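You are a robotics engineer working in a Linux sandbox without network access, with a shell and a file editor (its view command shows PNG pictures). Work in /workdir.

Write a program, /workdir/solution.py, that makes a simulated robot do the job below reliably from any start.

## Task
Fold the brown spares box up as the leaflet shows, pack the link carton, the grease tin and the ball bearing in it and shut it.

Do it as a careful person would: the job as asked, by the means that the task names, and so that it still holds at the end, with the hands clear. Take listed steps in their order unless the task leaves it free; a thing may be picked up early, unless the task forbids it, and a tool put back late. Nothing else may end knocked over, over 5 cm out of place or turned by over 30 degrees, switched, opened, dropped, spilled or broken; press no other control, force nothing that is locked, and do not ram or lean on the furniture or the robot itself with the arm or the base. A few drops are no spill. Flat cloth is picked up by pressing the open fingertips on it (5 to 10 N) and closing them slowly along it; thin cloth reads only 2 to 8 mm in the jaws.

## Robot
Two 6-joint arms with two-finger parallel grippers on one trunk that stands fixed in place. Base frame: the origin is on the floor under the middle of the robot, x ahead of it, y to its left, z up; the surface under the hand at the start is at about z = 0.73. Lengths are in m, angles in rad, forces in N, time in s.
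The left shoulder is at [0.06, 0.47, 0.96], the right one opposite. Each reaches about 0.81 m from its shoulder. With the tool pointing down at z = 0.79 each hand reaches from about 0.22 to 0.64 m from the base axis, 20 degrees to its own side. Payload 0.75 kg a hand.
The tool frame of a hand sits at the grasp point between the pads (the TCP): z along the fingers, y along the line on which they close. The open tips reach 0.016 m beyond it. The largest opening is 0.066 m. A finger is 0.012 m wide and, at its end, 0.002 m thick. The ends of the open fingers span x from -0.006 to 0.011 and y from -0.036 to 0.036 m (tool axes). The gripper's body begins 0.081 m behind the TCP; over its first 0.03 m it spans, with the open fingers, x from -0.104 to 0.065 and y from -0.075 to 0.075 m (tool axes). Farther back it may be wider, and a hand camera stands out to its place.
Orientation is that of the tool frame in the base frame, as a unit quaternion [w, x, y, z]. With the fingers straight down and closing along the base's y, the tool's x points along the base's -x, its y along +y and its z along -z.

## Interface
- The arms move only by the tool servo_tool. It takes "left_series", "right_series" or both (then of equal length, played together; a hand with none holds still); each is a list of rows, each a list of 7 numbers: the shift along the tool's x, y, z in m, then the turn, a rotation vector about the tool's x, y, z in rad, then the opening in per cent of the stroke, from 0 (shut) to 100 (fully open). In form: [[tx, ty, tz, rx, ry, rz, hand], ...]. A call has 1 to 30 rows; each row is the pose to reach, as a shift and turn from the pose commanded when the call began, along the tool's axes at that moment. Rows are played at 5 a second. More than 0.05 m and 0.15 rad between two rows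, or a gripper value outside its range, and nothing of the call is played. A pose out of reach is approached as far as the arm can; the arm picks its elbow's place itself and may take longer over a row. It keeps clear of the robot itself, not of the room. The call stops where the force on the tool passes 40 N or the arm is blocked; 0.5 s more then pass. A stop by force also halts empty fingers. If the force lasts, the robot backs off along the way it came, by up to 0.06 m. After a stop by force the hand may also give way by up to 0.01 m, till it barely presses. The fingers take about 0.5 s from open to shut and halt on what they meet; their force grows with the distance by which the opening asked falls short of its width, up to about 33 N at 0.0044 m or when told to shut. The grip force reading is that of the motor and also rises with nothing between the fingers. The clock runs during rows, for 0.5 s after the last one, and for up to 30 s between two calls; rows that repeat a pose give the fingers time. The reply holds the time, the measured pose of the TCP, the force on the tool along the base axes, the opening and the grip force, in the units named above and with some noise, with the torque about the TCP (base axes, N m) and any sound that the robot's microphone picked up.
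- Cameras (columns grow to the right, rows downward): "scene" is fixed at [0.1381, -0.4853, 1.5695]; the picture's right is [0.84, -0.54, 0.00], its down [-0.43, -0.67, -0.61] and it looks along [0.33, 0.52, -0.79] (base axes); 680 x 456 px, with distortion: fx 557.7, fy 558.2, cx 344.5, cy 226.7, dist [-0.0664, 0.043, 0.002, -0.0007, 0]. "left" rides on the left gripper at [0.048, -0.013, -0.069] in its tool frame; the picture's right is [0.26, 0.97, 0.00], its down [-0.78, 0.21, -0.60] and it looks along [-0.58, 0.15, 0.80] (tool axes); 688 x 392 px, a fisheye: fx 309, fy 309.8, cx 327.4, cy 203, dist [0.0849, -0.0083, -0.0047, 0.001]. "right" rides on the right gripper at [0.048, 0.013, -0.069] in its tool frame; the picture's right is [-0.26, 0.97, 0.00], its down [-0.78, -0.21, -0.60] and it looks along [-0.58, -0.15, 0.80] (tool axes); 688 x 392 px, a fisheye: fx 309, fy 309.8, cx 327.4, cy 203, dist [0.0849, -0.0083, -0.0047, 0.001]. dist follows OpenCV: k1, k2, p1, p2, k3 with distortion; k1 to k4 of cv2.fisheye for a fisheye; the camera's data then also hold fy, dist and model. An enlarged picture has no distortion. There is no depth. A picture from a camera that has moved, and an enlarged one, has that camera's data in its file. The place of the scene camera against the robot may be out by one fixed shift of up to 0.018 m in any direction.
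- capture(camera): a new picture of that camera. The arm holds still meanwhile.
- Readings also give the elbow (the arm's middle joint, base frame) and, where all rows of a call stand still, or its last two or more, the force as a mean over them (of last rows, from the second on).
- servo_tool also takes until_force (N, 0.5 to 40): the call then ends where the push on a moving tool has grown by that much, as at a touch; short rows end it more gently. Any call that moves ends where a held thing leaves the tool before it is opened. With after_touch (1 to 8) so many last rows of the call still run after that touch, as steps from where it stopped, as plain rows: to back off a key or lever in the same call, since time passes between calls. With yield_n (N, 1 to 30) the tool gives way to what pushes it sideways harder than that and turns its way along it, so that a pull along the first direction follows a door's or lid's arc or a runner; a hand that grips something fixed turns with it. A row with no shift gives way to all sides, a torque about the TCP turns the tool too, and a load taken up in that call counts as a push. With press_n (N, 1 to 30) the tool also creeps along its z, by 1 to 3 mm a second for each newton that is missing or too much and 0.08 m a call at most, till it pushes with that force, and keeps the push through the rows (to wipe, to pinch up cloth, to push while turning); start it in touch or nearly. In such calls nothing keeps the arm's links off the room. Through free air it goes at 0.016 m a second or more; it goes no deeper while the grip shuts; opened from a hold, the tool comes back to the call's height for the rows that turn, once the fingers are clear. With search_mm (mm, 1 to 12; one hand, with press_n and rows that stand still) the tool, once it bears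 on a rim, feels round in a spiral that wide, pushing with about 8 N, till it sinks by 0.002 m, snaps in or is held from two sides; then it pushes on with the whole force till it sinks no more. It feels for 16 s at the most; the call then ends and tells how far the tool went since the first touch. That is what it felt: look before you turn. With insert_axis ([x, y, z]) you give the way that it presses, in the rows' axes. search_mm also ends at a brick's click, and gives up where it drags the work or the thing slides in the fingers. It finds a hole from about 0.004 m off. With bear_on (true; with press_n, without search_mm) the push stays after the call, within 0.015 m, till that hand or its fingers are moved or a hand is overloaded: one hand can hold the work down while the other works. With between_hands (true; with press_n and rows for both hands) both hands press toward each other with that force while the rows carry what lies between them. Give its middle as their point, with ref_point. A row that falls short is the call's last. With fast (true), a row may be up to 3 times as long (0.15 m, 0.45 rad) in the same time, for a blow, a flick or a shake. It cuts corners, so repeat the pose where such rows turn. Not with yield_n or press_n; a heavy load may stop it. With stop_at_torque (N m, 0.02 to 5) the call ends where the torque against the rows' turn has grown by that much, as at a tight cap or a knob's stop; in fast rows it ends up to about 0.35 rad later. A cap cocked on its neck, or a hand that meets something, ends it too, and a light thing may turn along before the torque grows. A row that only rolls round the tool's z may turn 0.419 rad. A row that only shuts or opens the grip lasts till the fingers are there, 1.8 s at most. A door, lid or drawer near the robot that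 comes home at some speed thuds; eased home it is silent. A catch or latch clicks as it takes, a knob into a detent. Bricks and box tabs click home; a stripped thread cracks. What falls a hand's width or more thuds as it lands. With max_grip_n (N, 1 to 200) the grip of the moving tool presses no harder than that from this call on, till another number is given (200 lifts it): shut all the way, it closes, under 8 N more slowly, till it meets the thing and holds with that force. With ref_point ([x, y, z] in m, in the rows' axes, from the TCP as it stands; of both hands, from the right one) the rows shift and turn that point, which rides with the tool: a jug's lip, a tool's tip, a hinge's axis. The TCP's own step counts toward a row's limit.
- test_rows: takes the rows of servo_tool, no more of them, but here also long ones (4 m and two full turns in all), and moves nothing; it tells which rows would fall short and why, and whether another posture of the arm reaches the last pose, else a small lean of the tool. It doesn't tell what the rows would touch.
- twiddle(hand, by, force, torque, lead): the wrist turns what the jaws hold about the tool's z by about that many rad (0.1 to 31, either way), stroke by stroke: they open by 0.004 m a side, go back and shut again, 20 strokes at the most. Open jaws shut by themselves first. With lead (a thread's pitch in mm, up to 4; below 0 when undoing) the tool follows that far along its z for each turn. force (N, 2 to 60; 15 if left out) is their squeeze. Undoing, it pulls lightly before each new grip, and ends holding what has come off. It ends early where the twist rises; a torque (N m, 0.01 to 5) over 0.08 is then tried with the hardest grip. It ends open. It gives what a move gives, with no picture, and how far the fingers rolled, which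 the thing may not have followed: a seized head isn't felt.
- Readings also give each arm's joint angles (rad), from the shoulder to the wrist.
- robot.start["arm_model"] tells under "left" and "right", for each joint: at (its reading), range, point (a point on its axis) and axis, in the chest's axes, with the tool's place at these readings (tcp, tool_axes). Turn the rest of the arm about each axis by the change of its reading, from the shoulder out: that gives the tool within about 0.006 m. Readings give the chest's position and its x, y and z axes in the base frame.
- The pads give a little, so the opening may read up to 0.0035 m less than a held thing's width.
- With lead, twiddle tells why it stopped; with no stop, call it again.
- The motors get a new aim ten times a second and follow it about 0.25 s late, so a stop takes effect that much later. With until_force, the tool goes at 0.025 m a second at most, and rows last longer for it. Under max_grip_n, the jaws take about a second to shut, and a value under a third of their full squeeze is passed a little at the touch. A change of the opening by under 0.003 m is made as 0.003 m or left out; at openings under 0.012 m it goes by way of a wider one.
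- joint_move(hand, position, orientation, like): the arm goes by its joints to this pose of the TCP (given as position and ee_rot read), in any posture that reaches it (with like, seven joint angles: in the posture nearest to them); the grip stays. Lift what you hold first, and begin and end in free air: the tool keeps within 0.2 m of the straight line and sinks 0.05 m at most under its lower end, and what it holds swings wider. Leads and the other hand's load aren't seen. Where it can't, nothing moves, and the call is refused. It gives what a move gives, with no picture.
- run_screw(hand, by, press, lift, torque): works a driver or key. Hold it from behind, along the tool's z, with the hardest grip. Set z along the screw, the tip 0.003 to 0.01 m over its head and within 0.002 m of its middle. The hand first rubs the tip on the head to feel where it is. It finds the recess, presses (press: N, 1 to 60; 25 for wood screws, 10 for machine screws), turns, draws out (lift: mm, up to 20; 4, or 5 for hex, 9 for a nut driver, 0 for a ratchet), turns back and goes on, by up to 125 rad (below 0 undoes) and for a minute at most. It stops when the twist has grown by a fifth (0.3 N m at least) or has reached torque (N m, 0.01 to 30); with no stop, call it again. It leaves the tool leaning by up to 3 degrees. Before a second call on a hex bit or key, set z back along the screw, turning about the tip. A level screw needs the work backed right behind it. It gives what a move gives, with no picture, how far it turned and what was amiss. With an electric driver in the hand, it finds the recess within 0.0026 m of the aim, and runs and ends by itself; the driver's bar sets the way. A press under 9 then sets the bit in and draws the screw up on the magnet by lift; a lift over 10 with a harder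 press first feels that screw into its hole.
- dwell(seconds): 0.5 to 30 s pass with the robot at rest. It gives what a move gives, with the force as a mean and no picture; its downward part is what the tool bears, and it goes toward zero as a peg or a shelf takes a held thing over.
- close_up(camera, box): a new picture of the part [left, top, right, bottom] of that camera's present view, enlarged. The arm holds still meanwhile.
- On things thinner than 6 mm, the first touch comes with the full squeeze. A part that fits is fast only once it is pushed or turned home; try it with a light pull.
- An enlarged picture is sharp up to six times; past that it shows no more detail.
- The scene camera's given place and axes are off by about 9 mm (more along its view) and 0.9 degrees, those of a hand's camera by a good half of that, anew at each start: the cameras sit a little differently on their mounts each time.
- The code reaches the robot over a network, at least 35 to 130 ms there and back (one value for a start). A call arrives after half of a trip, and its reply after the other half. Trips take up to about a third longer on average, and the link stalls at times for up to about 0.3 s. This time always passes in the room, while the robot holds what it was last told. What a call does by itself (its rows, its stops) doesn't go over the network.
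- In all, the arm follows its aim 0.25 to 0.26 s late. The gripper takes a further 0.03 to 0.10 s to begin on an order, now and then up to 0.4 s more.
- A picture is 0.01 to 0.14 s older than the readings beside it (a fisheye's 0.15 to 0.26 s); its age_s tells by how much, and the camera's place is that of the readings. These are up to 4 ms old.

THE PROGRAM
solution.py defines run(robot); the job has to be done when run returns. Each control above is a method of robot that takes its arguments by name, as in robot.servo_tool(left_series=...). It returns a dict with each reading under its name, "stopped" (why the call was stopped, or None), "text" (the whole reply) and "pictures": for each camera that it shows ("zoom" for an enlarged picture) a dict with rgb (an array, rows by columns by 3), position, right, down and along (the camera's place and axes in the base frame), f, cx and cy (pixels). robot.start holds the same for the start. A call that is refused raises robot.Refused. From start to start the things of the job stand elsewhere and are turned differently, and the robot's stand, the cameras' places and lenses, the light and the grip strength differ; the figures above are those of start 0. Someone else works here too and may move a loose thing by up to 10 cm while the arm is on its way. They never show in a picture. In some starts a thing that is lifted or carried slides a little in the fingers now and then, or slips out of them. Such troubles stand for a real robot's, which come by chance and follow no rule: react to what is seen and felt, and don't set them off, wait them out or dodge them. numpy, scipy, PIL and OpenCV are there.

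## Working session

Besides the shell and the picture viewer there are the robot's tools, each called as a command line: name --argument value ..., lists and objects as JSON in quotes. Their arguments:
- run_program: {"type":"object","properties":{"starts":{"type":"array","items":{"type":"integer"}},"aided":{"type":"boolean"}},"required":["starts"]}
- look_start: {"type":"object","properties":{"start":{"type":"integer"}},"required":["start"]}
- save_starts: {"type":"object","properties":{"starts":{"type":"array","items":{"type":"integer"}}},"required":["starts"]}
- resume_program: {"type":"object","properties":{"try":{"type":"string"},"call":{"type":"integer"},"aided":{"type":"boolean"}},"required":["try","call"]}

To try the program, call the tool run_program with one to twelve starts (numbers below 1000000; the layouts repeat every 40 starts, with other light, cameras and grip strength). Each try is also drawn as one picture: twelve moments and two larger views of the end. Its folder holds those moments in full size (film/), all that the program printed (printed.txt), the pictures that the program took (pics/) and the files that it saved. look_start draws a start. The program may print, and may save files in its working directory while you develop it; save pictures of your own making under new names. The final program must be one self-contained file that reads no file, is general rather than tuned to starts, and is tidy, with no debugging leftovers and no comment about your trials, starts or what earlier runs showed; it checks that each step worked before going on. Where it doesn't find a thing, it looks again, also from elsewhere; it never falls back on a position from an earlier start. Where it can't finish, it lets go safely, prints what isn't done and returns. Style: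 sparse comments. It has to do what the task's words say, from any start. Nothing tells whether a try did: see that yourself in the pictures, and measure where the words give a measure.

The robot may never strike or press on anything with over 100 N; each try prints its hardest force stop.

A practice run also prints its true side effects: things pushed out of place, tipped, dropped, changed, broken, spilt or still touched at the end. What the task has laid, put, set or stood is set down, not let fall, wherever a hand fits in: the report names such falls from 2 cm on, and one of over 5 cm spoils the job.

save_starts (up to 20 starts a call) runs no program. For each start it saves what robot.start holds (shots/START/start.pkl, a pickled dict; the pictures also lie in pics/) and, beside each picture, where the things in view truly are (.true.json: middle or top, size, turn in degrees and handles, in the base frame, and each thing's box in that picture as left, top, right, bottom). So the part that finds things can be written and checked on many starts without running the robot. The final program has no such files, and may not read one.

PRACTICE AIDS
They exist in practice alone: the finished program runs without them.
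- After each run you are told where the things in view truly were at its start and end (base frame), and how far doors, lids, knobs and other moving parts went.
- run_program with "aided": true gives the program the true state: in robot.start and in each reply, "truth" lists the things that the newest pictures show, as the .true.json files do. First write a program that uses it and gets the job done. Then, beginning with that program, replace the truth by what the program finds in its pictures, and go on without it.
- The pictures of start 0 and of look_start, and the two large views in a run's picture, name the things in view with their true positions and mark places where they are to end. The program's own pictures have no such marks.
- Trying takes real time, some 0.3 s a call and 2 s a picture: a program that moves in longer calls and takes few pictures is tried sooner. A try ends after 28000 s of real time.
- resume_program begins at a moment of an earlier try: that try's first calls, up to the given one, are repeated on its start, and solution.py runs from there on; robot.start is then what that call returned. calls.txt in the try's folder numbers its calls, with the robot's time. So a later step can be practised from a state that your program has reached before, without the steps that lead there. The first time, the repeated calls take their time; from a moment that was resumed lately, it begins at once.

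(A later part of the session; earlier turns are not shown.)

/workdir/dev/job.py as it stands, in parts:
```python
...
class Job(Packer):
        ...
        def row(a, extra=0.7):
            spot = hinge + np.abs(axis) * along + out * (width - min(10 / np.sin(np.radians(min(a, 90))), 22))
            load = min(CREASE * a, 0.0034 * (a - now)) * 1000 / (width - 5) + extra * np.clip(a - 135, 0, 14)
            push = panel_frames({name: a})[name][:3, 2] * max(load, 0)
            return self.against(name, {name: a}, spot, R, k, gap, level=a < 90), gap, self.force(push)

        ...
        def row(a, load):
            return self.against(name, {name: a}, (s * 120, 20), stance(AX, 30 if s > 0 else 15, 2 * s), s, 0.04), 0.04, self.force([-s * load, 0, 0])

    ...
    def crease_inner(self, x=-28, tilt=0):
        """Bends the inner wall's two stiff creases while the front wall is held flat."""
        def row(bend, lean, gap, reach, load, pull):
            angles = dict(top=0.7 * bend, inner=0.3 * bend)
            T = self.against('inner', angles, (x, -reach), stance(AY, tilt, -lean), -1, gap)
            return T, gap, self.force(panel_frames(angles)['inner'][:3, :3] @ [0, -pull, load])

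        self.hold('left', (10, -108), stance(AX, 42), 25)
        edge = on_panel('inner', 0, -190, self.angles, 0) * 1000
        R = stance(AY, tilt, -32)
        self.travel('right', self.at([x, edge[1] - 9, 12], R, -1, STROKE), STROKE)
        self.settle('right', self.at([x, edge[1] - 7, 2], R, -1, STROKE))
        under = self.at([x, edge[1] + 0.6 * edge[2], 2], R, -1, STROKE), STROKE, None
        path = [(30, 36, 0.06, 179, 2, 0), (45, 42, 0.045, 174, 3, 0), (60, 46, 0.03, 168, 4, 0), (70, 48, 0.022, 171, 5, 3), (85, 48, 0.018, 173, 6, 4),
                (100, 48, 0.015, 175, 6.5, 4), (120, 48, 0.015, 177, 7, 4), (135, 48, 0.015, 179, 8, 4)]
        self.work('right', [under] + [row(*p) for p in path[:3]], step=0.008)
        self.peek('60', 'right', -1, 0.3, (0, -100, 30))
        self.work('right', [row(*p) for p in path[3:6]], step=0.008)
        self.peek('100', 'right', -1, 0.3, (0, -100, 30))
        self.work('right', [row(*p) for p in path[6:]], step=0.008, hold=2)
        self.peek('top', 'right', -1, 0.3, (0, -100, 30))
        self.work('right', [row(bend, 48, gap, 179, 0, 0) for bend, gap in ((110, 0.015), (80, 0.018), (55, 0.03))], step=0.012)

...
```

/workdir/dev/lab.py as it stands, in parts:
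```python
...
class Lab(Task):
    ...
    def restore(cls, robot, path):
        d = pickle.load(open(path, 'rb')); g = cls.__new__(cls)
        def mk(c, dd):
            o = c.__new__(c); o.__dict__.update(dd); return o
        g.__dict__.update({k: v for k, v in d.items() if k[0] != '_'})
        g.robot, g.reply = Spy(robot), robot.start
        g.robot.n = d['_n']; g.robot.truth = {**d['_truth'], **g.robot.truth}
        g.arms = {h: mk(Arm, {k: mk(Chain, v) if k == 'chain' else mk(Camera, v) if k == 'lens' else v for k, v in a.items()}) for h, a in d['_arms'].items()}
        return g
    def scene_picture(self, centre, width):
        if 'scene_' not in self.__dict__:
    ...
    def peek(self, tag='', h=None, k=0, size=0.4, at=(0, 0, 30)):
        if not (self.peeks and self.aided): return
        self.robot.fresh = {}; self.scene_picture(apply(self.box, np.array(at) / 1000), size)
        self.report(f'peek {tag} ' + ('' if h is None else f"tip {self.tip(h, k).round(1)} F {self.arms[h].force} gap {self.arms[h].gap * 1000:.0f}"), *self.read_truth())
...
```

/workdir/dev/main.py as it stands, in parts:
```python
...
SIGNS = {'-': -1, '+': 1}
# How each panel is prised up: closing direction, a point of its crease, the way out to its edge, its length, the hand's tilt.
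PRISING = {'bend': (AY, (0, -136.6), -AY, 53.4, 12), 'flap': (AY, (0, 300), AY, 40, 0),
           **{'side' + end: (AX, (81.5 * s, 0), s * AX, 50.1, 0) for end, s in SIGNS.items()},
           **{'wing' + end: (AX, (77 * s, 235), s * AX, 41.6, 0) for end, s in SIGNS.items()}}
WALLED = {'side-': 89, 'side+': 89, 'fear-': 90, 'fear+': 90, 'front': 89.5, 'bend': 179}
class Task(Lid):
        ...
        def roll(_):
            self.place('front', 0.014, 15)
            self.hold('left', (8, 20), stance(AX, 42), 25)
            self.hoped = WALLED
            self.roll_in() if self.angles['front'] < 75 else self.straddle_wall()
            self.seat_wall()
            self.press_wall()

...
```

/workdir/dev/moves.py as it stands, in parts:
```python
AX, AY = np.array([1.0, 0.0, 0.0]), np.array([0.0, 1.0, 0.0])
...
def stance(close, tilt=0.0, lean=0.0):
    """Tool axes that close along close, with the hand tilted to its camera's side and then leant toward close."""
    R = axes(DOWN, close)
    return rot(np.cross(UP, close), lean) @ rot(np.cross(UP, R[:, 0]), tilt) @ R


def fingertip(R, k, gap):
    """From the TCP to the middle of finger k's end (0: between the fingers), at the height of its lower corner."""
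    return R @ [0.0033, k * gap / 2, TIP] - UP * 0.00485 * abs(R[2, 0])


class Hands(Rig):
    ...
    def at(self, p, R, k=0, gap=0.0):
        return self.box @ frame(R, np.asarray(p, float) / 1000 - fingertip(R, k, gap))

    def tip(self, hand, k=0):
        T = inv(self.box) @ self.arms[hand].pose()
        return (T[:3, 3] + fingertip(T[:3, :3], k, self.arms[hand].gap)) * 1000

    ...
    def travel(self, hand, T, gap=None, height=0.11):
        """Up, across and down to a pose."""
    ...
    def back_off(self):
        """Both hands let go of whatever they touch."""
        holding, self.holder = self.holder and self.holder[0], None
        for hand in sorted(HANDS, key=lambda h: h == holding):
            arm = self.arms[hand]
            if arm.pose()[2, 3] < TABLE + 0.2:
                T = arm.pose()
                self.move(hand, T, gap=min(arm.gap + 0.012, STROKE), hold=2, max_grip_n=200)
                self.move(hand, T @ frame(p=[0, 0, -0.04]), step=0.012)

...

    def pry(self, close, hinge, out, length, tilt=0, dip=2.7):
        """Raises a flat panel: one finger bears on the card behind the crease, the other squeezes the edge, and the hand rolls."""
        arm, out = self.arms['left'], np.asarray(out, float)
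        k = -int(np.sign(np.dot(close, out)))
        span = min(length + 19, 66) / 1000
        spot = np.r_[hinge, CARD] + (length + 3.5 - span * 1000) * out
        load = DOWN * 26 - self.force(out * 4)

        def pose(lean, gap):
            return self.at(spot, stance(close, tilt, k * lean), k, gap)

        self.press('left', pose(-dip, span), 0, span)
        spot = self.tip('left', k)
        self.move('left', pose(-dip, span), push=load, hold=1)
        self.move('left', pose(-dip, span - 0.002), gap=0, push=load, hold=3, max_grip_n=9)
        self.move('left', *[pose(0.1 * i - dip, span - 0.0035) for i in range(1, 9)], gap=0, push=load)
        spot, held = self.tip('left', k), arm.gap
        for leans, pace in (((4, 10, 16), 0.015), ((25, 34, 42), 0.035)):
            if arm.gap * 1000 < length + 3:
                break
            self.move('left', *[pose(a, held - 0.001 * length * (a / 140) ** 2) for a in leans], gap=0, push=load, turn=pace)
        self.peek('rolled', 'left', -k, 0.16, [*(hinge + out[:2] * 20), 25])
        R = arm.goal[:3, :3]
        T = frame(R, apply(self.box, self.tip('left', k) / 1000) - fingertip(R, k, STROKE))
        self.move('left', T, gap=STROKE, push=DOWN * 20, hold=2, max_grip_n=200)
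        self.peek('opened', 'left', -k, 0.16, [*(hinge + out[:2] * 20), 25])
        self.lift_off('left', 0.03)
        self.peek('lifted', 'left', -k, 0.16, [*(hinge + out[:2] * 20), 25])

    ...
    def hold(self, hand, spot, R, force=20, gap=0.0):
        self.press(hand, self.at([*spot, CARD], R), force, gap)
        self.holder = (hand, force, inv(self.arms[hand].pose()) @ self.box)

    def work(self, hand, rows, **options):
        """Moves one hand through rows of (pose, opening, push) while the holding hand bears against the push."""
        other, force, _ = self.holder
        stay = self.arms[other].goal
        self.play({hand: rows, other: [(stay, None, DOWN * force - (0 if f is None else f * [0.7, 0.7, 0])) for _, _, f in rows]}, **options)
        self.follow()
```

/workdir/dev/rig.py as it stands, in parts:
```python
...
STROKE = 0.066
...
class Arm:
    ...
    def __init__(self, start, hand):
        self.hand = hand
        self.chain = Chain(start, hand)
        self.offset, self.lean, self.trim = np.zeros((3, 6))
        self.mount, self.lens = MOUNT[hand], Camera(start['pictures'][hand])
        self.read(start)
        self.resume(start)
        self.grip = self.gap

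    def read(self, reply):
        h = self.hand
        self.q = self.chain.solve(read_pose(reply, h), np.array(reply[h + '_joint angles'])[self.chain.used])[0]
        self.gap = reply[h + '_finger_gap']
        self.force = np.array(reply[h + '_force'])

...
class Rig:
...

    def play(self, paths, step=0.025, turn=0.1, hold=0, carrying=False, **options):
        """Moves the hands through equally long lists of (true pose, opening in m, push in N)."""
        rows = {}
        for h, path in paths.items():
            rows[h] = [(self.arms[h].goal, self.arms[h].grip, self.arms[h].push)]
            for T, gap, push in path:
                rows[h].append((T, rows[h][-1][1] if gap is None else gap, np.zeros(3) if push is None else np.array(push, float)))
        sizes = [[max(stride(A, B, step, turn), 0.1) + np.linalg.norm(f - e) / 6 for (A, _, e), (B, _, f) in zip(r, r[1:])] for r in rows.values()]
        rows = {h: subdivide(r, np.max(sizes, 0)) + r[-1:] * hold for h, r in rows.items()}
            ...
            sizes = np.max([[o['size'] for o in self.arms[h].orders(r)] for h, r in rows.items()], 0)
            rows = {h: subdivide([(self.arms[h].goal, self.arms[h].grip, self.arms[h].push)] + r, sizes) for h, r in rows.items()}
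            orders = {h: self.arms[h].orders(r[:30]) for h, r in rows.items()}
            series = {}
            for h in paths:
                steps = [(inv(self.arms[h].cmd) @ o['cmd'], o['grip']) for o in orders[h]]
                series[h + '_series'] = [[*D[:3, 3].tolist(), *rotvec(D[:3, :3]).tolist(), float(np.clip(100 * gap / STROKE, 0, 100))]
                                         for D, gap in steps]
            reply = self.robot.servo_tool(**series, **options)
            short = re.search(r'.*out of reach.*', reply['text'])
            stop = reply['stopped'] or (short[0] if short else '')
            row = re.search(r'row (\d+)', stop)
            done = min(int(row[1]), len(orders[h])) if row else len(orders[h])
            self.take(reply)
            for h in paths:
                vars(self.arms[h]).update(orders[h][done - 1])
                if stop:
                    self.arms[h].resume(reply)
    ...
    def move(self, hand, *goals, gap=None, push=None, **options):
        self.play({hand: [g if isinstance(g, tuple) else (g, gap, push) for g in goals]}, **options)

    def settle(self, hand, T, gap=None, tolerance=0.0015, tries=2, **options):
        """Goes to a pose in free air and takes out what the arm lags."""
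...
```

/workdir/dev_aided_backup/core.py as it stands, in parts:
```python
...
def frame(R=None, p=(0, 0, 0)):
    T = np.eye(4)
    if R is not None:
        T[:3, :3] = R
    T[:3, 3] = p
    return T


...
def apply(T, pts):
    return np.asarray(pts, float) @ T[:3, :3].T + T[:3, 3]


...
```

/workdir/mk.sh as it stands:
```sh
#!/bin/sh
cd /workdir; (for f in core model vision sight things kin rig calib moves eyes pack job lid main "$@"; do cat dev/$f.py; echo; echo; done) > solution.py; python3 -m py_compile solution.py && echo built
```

```bash
cd /workdir; python3 - <<'E'
import re
p='dev/job.py'; s=open(p).read()
old=s[s.index("        R = stance(AY, tilt, -32)\n"):s.index("        self.work('right', [under] + [row(*p) for p in path[:3]]")]
new='''        R = stance(AY, tilt, -44)
        self.travel('right', self.at([x, edge[1] - 9, 12], R, -1, 0.06), 0.06)
        self.settle('right', self.at([x, edge[1] - 7, 2.5], R, -1, 0.06))
        under = self.at([x, -172, 2.5], R, -1, 0.06), 0.06, None
        path = [(28, 46, 0.055, 164, 3, 0), (42, 47, 0.045, 166, 6, 3), (56, 48, 0.03, 168, 7, 4), (70, 48, 0.022, 170, 7, 4), (85, 48, 0.018, 173, 7, 4),
                (100, 48, 0.015, 175, 7, 4), (120, 48, 0.015, 177, 7, 3), (135, 48, 0.015, 179, 8, 2)]
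'''
s=s.replace(old,new); open(p,'w').write(s)
for f in 'job lid moves pack'.split():
    p=f'dev/{f}.py'; s=open(p).read(); s=s.replace(', max_grip_n=200',''); open(p,'w').write(s)
p='dev/rig.py'; s=open(p).read()
s=s.replace("""        self.grip = self.gap
""","""        self.grip, self.gentle = self.gap, False
""")
s=s.replace("""            reply = self.robot.servo_tool(**series, **options)
""","""            reply = self.robot.servo_tool(**series, **self.grip_limit(paths, grip))
""")
s=s.replace("hold=0, carrying=False, **options):","hold=0, grip=None, carrying=False):")
s=s.replace("""    def play(self""","""    def grip_limit(self, hands, grip):
        \"\"\"A limit on the grip is lifted only once the jaws have let go: told to shut, they would squeeze in full.\"\"\"
        arms = [self.arms[h] for h in hands]
        if not grip and not any(arm.gentle and arm.grip > 0 for arm in arms):
            return {}
        for arm in arms:
            arm.gentle = bool(grip)
        return dict(max_grip_n=grip or 200)

    def play(self""")
open(p,'w').write(s)
for f in 'job lid moves pack'.split():
    p=f'dev/{f}.py'; s=open(p).read(); s=s.replace('max_grip_n=','grip='); open(p,'w').write(s)
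p='dev/moves.py'; s=open(p).read()
old=s[s.index("        R = arm.goal[:3, :3]\n        T = frame(R, apply(self.box, self.tip"):s.index("        self.peek('opened'")]
new='''        R, rest = arm.goal[:3, :3], apply(self.box, self.tip('left', k) / 1000)
        gaps = np.linspace(arm.gap, STROKE, 4)
        self.move('left', *[(frame(R, rest - fingertip(R, k, a)), b, load) for a, b in zip(gaps, np.minimum(gaps + 0.002, STROKE))], hold=2)
'''
s=s.replace(old,new)
s=s.replace("def pry(self, close, hinge, out, length, tilt=0, dip=2.7):","def pry(self, close, hinge, out, length, tilt, top, dip=2.7):")
s=s.replace("((25, 34, 42), 0.035))","(np.linspace(25, top, 3), 0.035))")
open(p,'w').write(s)
p='dev/main.py'; s=open(p).read()
s=s.replace("its length, the hand's tilt.","its length, the hand's tilt and roll.")
s=s.replace("-AY, 53.4, 12), 'flap': (AY, (0, 300), AY, 40, 0)","-AY, 53.4, 12, 36), 'flap': (AY, (0, 300), AY, 40, 0, 42)").replace("s * AX, 50.1, 0)","s * AX, 50.1, 0, 42)").replace("s * AX, 41.6, 0)","s * AX, 41.6, 0, 42)")
open(p,'w').write(s)
p='dev/lab.py'; s=open(p).read()
s=s.replace("        return g\n    def scene","        for a in g.arms.values(): a.__dict__.setdefault('gentle', False)\n        return g\n    def scene")
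open(p,'w').write(s)
E
grep -n 'grip=' dev/*.py | grep -v 'dict(' | cut -c1-150
C="g.hoped=dict(bend=68); g.crease_inner(); g.survey()"
P="g.hoped={'side+':25}; g.pry(*PRISING['side+']); g.survey()"
python3 mkx.py "078_start33:fold_front:$C" "078_start2:fold_front:$C" "078_start38:fold_front:$C" "077_start7:189:$P"
```

```text
dev/job.py:70:        self.work('left', [(self.at([s * 78, 41, 20], R), 0.0, None)], step=0.008, hold=8, grip=10)
dev/job.py:110:        self.work('right', [(start, 0.0, None)], hold=4, grip=20)
dev/lid.py:12:        self.work('left', [row(0, 0)], hold=4, grip=12)
dev/moves.py:139:        self.move('right', self.arms['right'].goal, gap=0, hold=4, grip=20)
dev/moves.py:171:        self.move('left', pose(-dip, span - 0.002), gap=0, push=load, hold=3, grip=9)
dev/pack.py:118:            self.move('right', source, gap=0, hold=6, grip=thing['grip'])
dev/rig.py:101:    def play(self, paths, step=0.025, turn=0.1, hold=0, grip=None, carrying=False):
built
078_start33 call 312 t 649.7
078_start2 call 334 t 681.4
078_start38 call 351 t 734.6
077_start7 call 189 t 378.4
```

resume_program --try "078_start33" --call 312 --aided true

```text
start 33: the program ran to its end; ended at 687 s after 21 calls; force stops 0; side effects: none; picture: runs/081_start33/film.png
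truly, at the start (base frame, m): brown spares box middle [0.409, 0.002, 0.731], turned 20.0 degrees; link carton middle [0.621, -0.299, 0.739], turned -25.0 degrees; brown spares box inside top [0.409, 0.004, 0.733], turned 20.0 degrees; grease tin middle [0.455, -0.3, 0.739], turned 28.0 degrees; ball bearing middle [0.293, -0.247, 0.739], turned -70.0 degrees; brown spares box back wall middle [0.371, 0.107, 0.731], turned to -0.0 degrees (shut 90.0, open 0.0); brown spares box left back ear middle [0.271, 0.07, 0.731], turned to 0.0 degrees (shut 90.0, open 0.0); wheel fork middle [0.404, -0.539, 0.751], turned -88.0 degrees; brown spares box left side middle [0.309, -0.034, 0.731], turned to 0.0 degrees (shut 90.0, open 0.0); brown spares box lid middle [0.334, 0.207, 0.731], turned to 0.0 degrees (shut 90.0, open 0.0); brown spares box right back ear middle [0.471, 0.144, 0.731], turned to 0.0 degrees (shut 90.0, open 0.0); brown spares box left lid wing middle [0.243, 0.177, 0.731], turned to 0.0 degrees (shut 90.0, open 0.0); brown spares box right side middle [0.51, 0.039, 0.731], turned to -0.0 degrees (shut 90.0, open 0.0); wheel fork middle [0.274, -0.537, 0.751], turned -92.0 degrees; wheel fork middle [0.404, -0.609, 0.751], turned -93.0 degrees; brown spares box front wall middle [0.448, -0.103, 0.731], turned to -0.0 degrees (shut 90.0, open 0.0)
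truly, at the end (base frame, m): brown spares box middle [0.403, 0.099, 0.732], turned 2.0 degrees; link carton middle [0.534, -0.23, 0.739], turned -25.0 degrees; brown spares box inside top [0.403, 0.101, 0.733], turned 2.0 degrees; grease tin middle [0.455, -0.3, 0.739], turned 28.0 degrees; ball bearing middle [0.293, -0.247, 0.739], turned -70.0 degrees; wheel fork middle [0.274, -0.537, 0.751], turned -92.0 degrees; wheel fork middle [0.274, -0.611, 0.751], turned -87.0 degrees; polish bottle middle [0.4, 0.568, 0.77], turned -90.0 degrees; felt wheel middle [0.322, 0.604, 0.739], turned 90.0 degrees; wheel fork middle [0.404, -0.539, 0.751], turned -88.0 degrees; compound bar middle [0.405, 0.639, 0.766], turned -98.0 degrees; wheel fork middle [0.404, -0.609, 0.751], turned -93.0 degrees; felt wheel middle [0.322, 0.687, 0.739], turned 90.0 degrees; brown spares box lid flap middle [0.391, 0.419, 0.732], turned to 0.1 degrees (shut 90.0, open 0.0); compound bar middle [0.405, 0.707, 0.766], turned -84.0 degrees; brown spares box left lid wing middle [0.298, 0.317, 0.732], turned to 0.3 degrees (shut 90.0, open 0.0)
truly, parts that move: brown spares box back wall turns from 90 (shut) to 0 (open) degrees: -0 at the start, -0.1 to -0 on the way, -0 at the end; brown spares box left back ear turns from 90 (shut) to 0 (open) degrees: 0 at the start, 0 to 67.6 on the way, 67.6 at the end; brown spares box left side turns from 90 (shut) to 0 (open) degrees: 0 at the start, 0 to 91.6 on the way, 91.6 at the end; brown spares box lid turns from 90 (shut) to 0 (open) degrees: 0 at the start, 0 to 0 on the way, 0 at the end; brown spares box right back ear turns from 90 (shut) to 0 (open) degrees: 0 at the start, 0 to 72.1 on the way, 72.1 at the end; brown spares box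 left lid wing turns from 90 (shut) to 0 (open) degrees: 0 at the start, 0 to 0.3 on the way, 0.3 at the end; brown spares box right side turns from 90 (shut) to 0 (open) degrees: -0 at the start, -0 to 92.1 on the way, 92 at the end; brown spares box front wall turns from 90 (shut) to 0 (open) degrees: -0 at the start, -0 to -0 on the way, 0 at the end
```

resume_program --try "077_start7" --call 189 --aided true

```text
start 7: the program ran to its end; ended at 420 s after 21 calls; force stops 0; side effects: none; picture: runs/082_start7/film.png
truly, at the start (base frame, m): brown spares box middle [0.455, 0.155, 0.731], turned 20.0 degrees; link carton middle [0.491, -0.114, 0.739], turned -174.0 degrees; brown spares box inside top [0.454, 0.156, 0.733], turned 20.0 degrees; grease tin middle [0.482, -0.203, 0.739], turned 105.0 degrees; ball bearing middle [0.363, -0.122, 0.739], turned 3.0 degrees; brown spares box left side middle [0.355, 0.118, 0.731], turned to 0.0 degrees (shut 90.0, open 0.0); brown spares box left front ear middle [0.394, 0.013, 0.731], turned to -0.0 degrees (shut 90.0, open 0.0); brown spares box left back ear middle [0.316, 0.222, 0.731], turned to 0.0 degrees (shut 90.0, open 0.0); brown spares box front wall middle [0.493, 0.05, 0.731], turned to -0.0 degrees (shut 90.0, open 0.0); brown spares box wall top middle [0.503, 0.023, 0.731], turned to -0.0 degrees (shut 90.0, open 0.0); brown spares box back wall middle [0.416, 0.26, 0.731], turned to -0.0 degrees (shut 90.0, open 0.0); wheel fork middle [0.454, -0.389, 0.751], turned -88.0 degrees; wheel fork middle [0.324, -0.387, 0.751], turned -92.0 degrees; brown spares box inner wall middle [0.513, -0.003, 0.731], turned to -0.0 degrees (shut 90.0, open 0.0); brown spares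 box right side middle [0.555, 0.192, 0.731], turned to -0.0 degrees (shut 90.0, open 0.0); brown spares box left lid wing middle [0.288, 0.329, 0.731], turned to 0.0 degrees (shut 90.0, open 0.0)
truly, at the end (base frame, m): brown spares box middle [0.41, 0.175, 0.732], turned 2.0 degrees; link carton middle [0.565, -0.233, 0.739], turned -174.0 degrees; brown spares box inside top [0.41, 0.177, 0.733], turned 2.0 degrees; grease tin middle [0.482, -0.203, 0.739], turned 105.0 degrees; ball bearing middle [0.346, -0.23, 0.739], turned 3.0 degrees; wheel fork middle [0.324, -0.461, 0.751], turned -87.0 degrees; wheel fork middle [0.324, -0.387, 0.751], turned -92.0 degrees; brown spares box lid flap middle [0.399, 0.495, 0.732], turned to 0.1 degrees (shut 90.0, open 0.0); brown spares box left lid wing middle [0.306, 0.394, 0.732], turned to 0.2 degrees (shut 90.0, open 0.0); brown spares box lid middle [0.403, 0.394, 0.731], turned to 0.0 degrees (shut 90.0, open 0.0); wheel fork middle [0.454, -0.459, 0.751], turned -93.0 degrees; wheel fork middle [0.454, -0.389, 0.751], turned -88.0 degrees; polish bottle middle [0.45, 0.718, 0.77], turned -90.0 degrees; brown spares box left back ear middle [0.302, 0.283, 0.74], turned to 0.0 degrees (shut 90.0, open 0.0); felt wheel middle [0.372, 0.754, 0.739], turned 90.0 degrees; brown spares box right lid wing middle [0.499, 0.4, 0.732], turned to 0.1 degrees (shut 90.0, open 0.0)
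truly, parts that move: brown spares box left side turns from 90 (shut) to 0 (open) degrees: 0 at the start, 0 to 21 on the way, 21 at the end; brown spares box left front ear turns from 90 (shut) to 0 (open) degrees: -0 at the start, -0 to 0.1 on the way, 0.1 at the end; brown spares box left back ear turns from 90 (shut) to 0 (open) degrees: 0 at the start, 0 to 0 on the way, 0 at the end; brown spares box front wall turns from 90 (shut) to 0 (open) degrees: -0 at the start, -0 to 0.1 on the way, 0.1 at the end; brown spares box wall top turns from 90 (shut) to 0 (open) degrees: -0 at the start, -0 to 0.4 on the way, 0.4 at the end; brown spares box back wall turns from 90 (shut) to 0 (open) degrees: -0 at the start, -0 to -0 on the way, -0 at the end; brown spares box inner wall turns from 90 (shut) to 0 (open) degrees: -0 at the start, -0 to 16.3 on the way, 16.3 at the end; brown spares box right side turns from 90 (shut) to 0 (open) degrees: -0 at the start, -0 to 54.6 on the way, 24 at the end
```

```bash
cd /workdir; for r in $(ls runs | tail -2); do echo == $r; grep -v shove runs/$r/log.txt | tail -9| cut -c1-170; done
```

```text
== 081_start33
/workdir/runs/078_start33/ck_fold_front.pkl 649.7
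[320 666s]   peek 60 tip [ -27.4 -154.2   29.7] F [ 3.6  0.2 -6.3] gap 31 | inner=48 top=22 | off 1 -2 0.2
[322 668s]   peek 100 tip [ -34.  -123.9   47.3] F [-2.4 -4.7  2.7] gap 15 | inner=72 top=44 | off 1 -2 0.5
[324 670s]   peek top tip [ -34.1 -109.5   36.4] F [ -6.1 -14.1   9.7] gap 15 | inner=98 top=42 | off 0 -2 0.7
[333 687s]     fit 0.96
[333 687s]   look (0.409 0.094 1) | inner=50 top=21 | off 1 -2 0.2
== 082_start7
     198l 69.7,-0.4,4.0 / 127.7,0.1,20.3 g60.3/8 F11,-5,20 d-1,0,0 r0.3,-0.2,-0.4
     199l 68.9,-0.7,4.9 / 110.4,-0.4,41.6 g55.4/7 F8,-3,20 d-2,0,1 r0.5,-0.2,-0.3
[200 402s]   peek rolled tip [110.4  -0.4  41.6] F [ 8.1 -2.6 19.8] gap 55 | side+=55 | off -1 -1 0.8
     201l 67.3,0.3,4.6 / 114.1,0.0,46.0 g62.5/0 F6,-1,19 d-3,1,-2 r0.4,0.1,0.2
[202 404s]   peek opened tip [114.1   0.   46. ] F [ 5.6 -0.8 19.1] gap 62 | side+=24 | off -3 -1 0.9
     203l 66.8,2.1,34.0 / 115.9,2.0,78.2 g66.0/0 F3,-2,-3 d1,2,1 r0.0,-0.2,0.1
[204 406s]   peek lifted tip [115.9   2.   78.2] F [ 2.7 -1.9 -3.2] gap 66 |  | off -3 -1 0.8
[210 420s]     fit 0.96
[210 420s]   look (0.411 0.171 2) |  | off -3 -1 0.7
```

```bash
cd /workdir; python3 - <<'E'
p='dev/job.py'; s=open(p).read()
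old=s[s.index("        under = self.at([x, -172"):s.index("        self.work('right', [under] + [row(*p) for p in path[:3]]")]
new='''        under = self.at([x, -170, 2.5], R, -1, 0.06), 0.06, None
        path = [(30, 48, 0.055, 159, 4, 0), (43, 48, 0.045, 160, 8, 4), (56, 48, 0.036, 161, 9, 5), (70, 48, 0.032, 162, 9, 5), (85, 48, 0.03, 163, 9, 5),
                (100, 48, 0.03, 164, 9, 5), (120, 48, 0.03, 166, 9, 5), (135, 48, 0.028, 168, 9, 5)]
'''
s=s.replace(old,new).replace("self.hold('left', (10, -108)","self.hold('left', (12, -110)")
s=s.replace("[row(bend, 48, gap, 179, 0, 0) for bend, gap in ((110, 0.015), (80, 0.018), (55, 0.03))]","[row(bend, 48, 0.03, 172, 0, 0) for bend in (110, 80, 55)]")
open(p,'w').write(s)
E
./mk.sh lab x
```

```text
built
```

resume_program --try "078_start33" --call 312 --aided true

```text
start 33: the program ran to its end; ended at 688 s after 21 calls; force stops 0; side effects: none; picture: runs/083_start33/film.png
truly, at the start (base frame, m): brown spares box middle [0.409, 0.002, 0.731], turned 20.0 degrees; link carton middle [0.621, -0.299, 0.739], turned -25.0 degrees; brown spares box inside top [0.409, 0.004, 0.733], turned 20.0 degrees; grease tin middle [0.455, -0.3, 0.739], turned 28.0 degrees; ball bearing middle [0.293, -0.247, 0.739], turned -70.0 degrees; brown spares box back wall middle [0.371, 0.107, 0.731], turned to -0.0 degrees (shut 90.0, open 0.0); brown spares box left back ear middle [0.271, 0.07, 0.731], turned to 0.0 degrees (shut 90.0, open 0.0); wheel fork middle [0.404, -0.539, 0.751], turned -88.0 degrees; brown spares box left side middle [0.309, -0.034, 0.731], turned to 0.0 degrees (shut 90.0, open 0.0); brown spares box lid middle [0.334, 0.207, 0.731], turned to 0.0 degrees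 (shut 90.0, open 0.0); brown spares box right back ear middle [0.471, 0.144, 0.731], turned to 0.0 degrees (shut 90.0, open 0.0); brown spares box left lid wing middle [0.243, 0.177, 0.731], turned to 0.0 degrees (shut 90.0, open 0.0); brown spares box right side middle [0.51, 0.039, 0.731], turned to -0.0 degrees (shut 90.0, open 0.0); wheel fork middle [0.274, -0.537, 0.751], turned -92.0 degrees; wheel fork middle [0.404, -0.609, 0.751], turned -93.0 degrees; brown spares box front wall middle [0.448, -0.103, 0.731], turned to -0.0 degrees (shut 90.0, open 0.0)
truly, at the end (base frame, m): brown spares box middle [0.404, 0.099, 0.732], turned 2.0 degrees; link carton middle [0.534, -0.23, 0.739], turned -25.0 degrees; brown spares box inside top [0.404, 0.1, 0.733], turned 2.0 degrees; grease tin middle [0.455, -0.3, 0.739], turned 28.0 degrees; ball bearing middle [0.293, -0.247, 0.739], turned -70.0 degrees; wheel fork middle [0.274, -0.537, 0.751], turned -92.0 degrees; wheel fork middle [0.274, -0.611, 0.751], turned -87.0 degrees; polish bottle middle [0.4, 0.568, 0.77], turned -90.0 degrees; felt wheel middle [0.322, 0.604, 0.739], turned 90.0 degrees; wheel fork middle [0.404, -0.539, 0.751], turned -88.0 degrees; compound bar middle [0.405, 0.639, 0.766], turned -98.0 degrees; wheel fork middle [0.404, -0.609, 0.751], turned -93.0 degrees; felt wheel middle [0.322, 0.687, 0.739], turned 90.0 degrees; brown spares box lid flap middle [0.39, 0.418, 0.732], turned to 0.1 degrees (shut 90.0, open 0.0); compound bar middle [0.405, 0.707, 0.766], turned -84.0 degrees; brown spares box left lid wing middle [0.298, 0.316, 0.732], turned to 0.3 degrees (shut 90.0, open 0.0)
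truly, parts that move: brown spares box back wall turns from 90 (shut) to 0 (open) degrees: -0 at the start, -0 to -0 on the way, -0 at the end; brown spares box left back ear turns from 90 (shut) to 0 (open) degrees: 0 at the start, 0 to 67.6 on the way, 67.6 at the end; brown spares box left side turns from 90 (shut) to 0 (open) degrees: 0 at the start, 0 to 91.6 on the way, 91.6 at the end; brown spares box lid turns from 90 (shut) to 0 (open) degrees: 0 at the start, 0 to 0 on the way, 0 at the end; brown spares box right back ear turns from 90 (shut) to 0 (open) degrees: 0 at the start, 0 to 72.1 on the way, 72.1 at the end; brown spares box left lid wing turns from 90 (shut) to 0 (open) degrees: 0 at the start, 0 to 0.3 on the way, 0.3 at the end; brown spares box right side turns from 90 (shut) to 0 (open) degrees: -0 at the start, -0 to 92 on the way, 91.9 at the end; brown spares box front wall turns from 90 (shut) to 0 (open) degrees: -0 at the start, -0.1 to -0 on the way, 0 at the end
```

```bash
cd /workdir; for r in $(ls runs | tail -1); do echo == $r; grep -v shove runs/$r/log.txt | tail -9| cut -c1-170; done
```

```text
== 083_start33
/workdir/runs/078_start33/ck_fold_front.pkl 649.7
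[320 667s]   peek 60 tip [ -24.6 -147.9   30.4] F [ 1.  -4.3 -4.2] gap 37 | fear+=68 inner=48 top=36 | off 1 -2 0.6
[322 668s]   peek 100 tip [ -33.5 -121.1   40.4] F [-0.8 -4.9  2.6] gap 29 | inner=50 top=73 | off 0 -2 0.9
[324 670s]   peek top tip [ -33.8 -114.    36.5] F [ -8.1 -21.9  18. ] gap 29 | top=84 | off 1 -2 0.7
[333 688s]     fit 0.96
[333 688s]   look (0.410 0.094 2) | inner=26 top=43 | off 2 -2 0.6
```

```bash
cd /workdir; cat mk.sh; wc -l dev/*.py; ls runs | tail -20
```

```text
#!/bin/sh
cd /workdir; (for f in core model vision sight things kin rig calib moves eyes pack job lid main "$@"; do cat dev/$f.py; echo; echo; done) > solution.py; python3 -m py_compile solution.py && echo built
   142 dev/calib.py
   116 dev/core.py
    50 dev/eyes.py
   163 dev/job.py
    48 dev/kin.py
   150 dev/lab.py
    74 dev/lid.py
   220 dev/main.py
    74 dev/model.py
   209 dev/moves.py
   127 dev/pack.py
   149 dev/rig.py
   199 dev/sight.py
    53 dev/things.py
   196 dev/vision.py
     6 dev/x.py
  1976 total
076_start1
076_start14
076_start20
076_start33
076_start7
076_start9
077_start7
078_start1
078_start14
078_start2
078_start20
078_start26
078_start33
078_start38
078_start9
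079_start33
080_start7
081_start33
082_start7
083_start33
```

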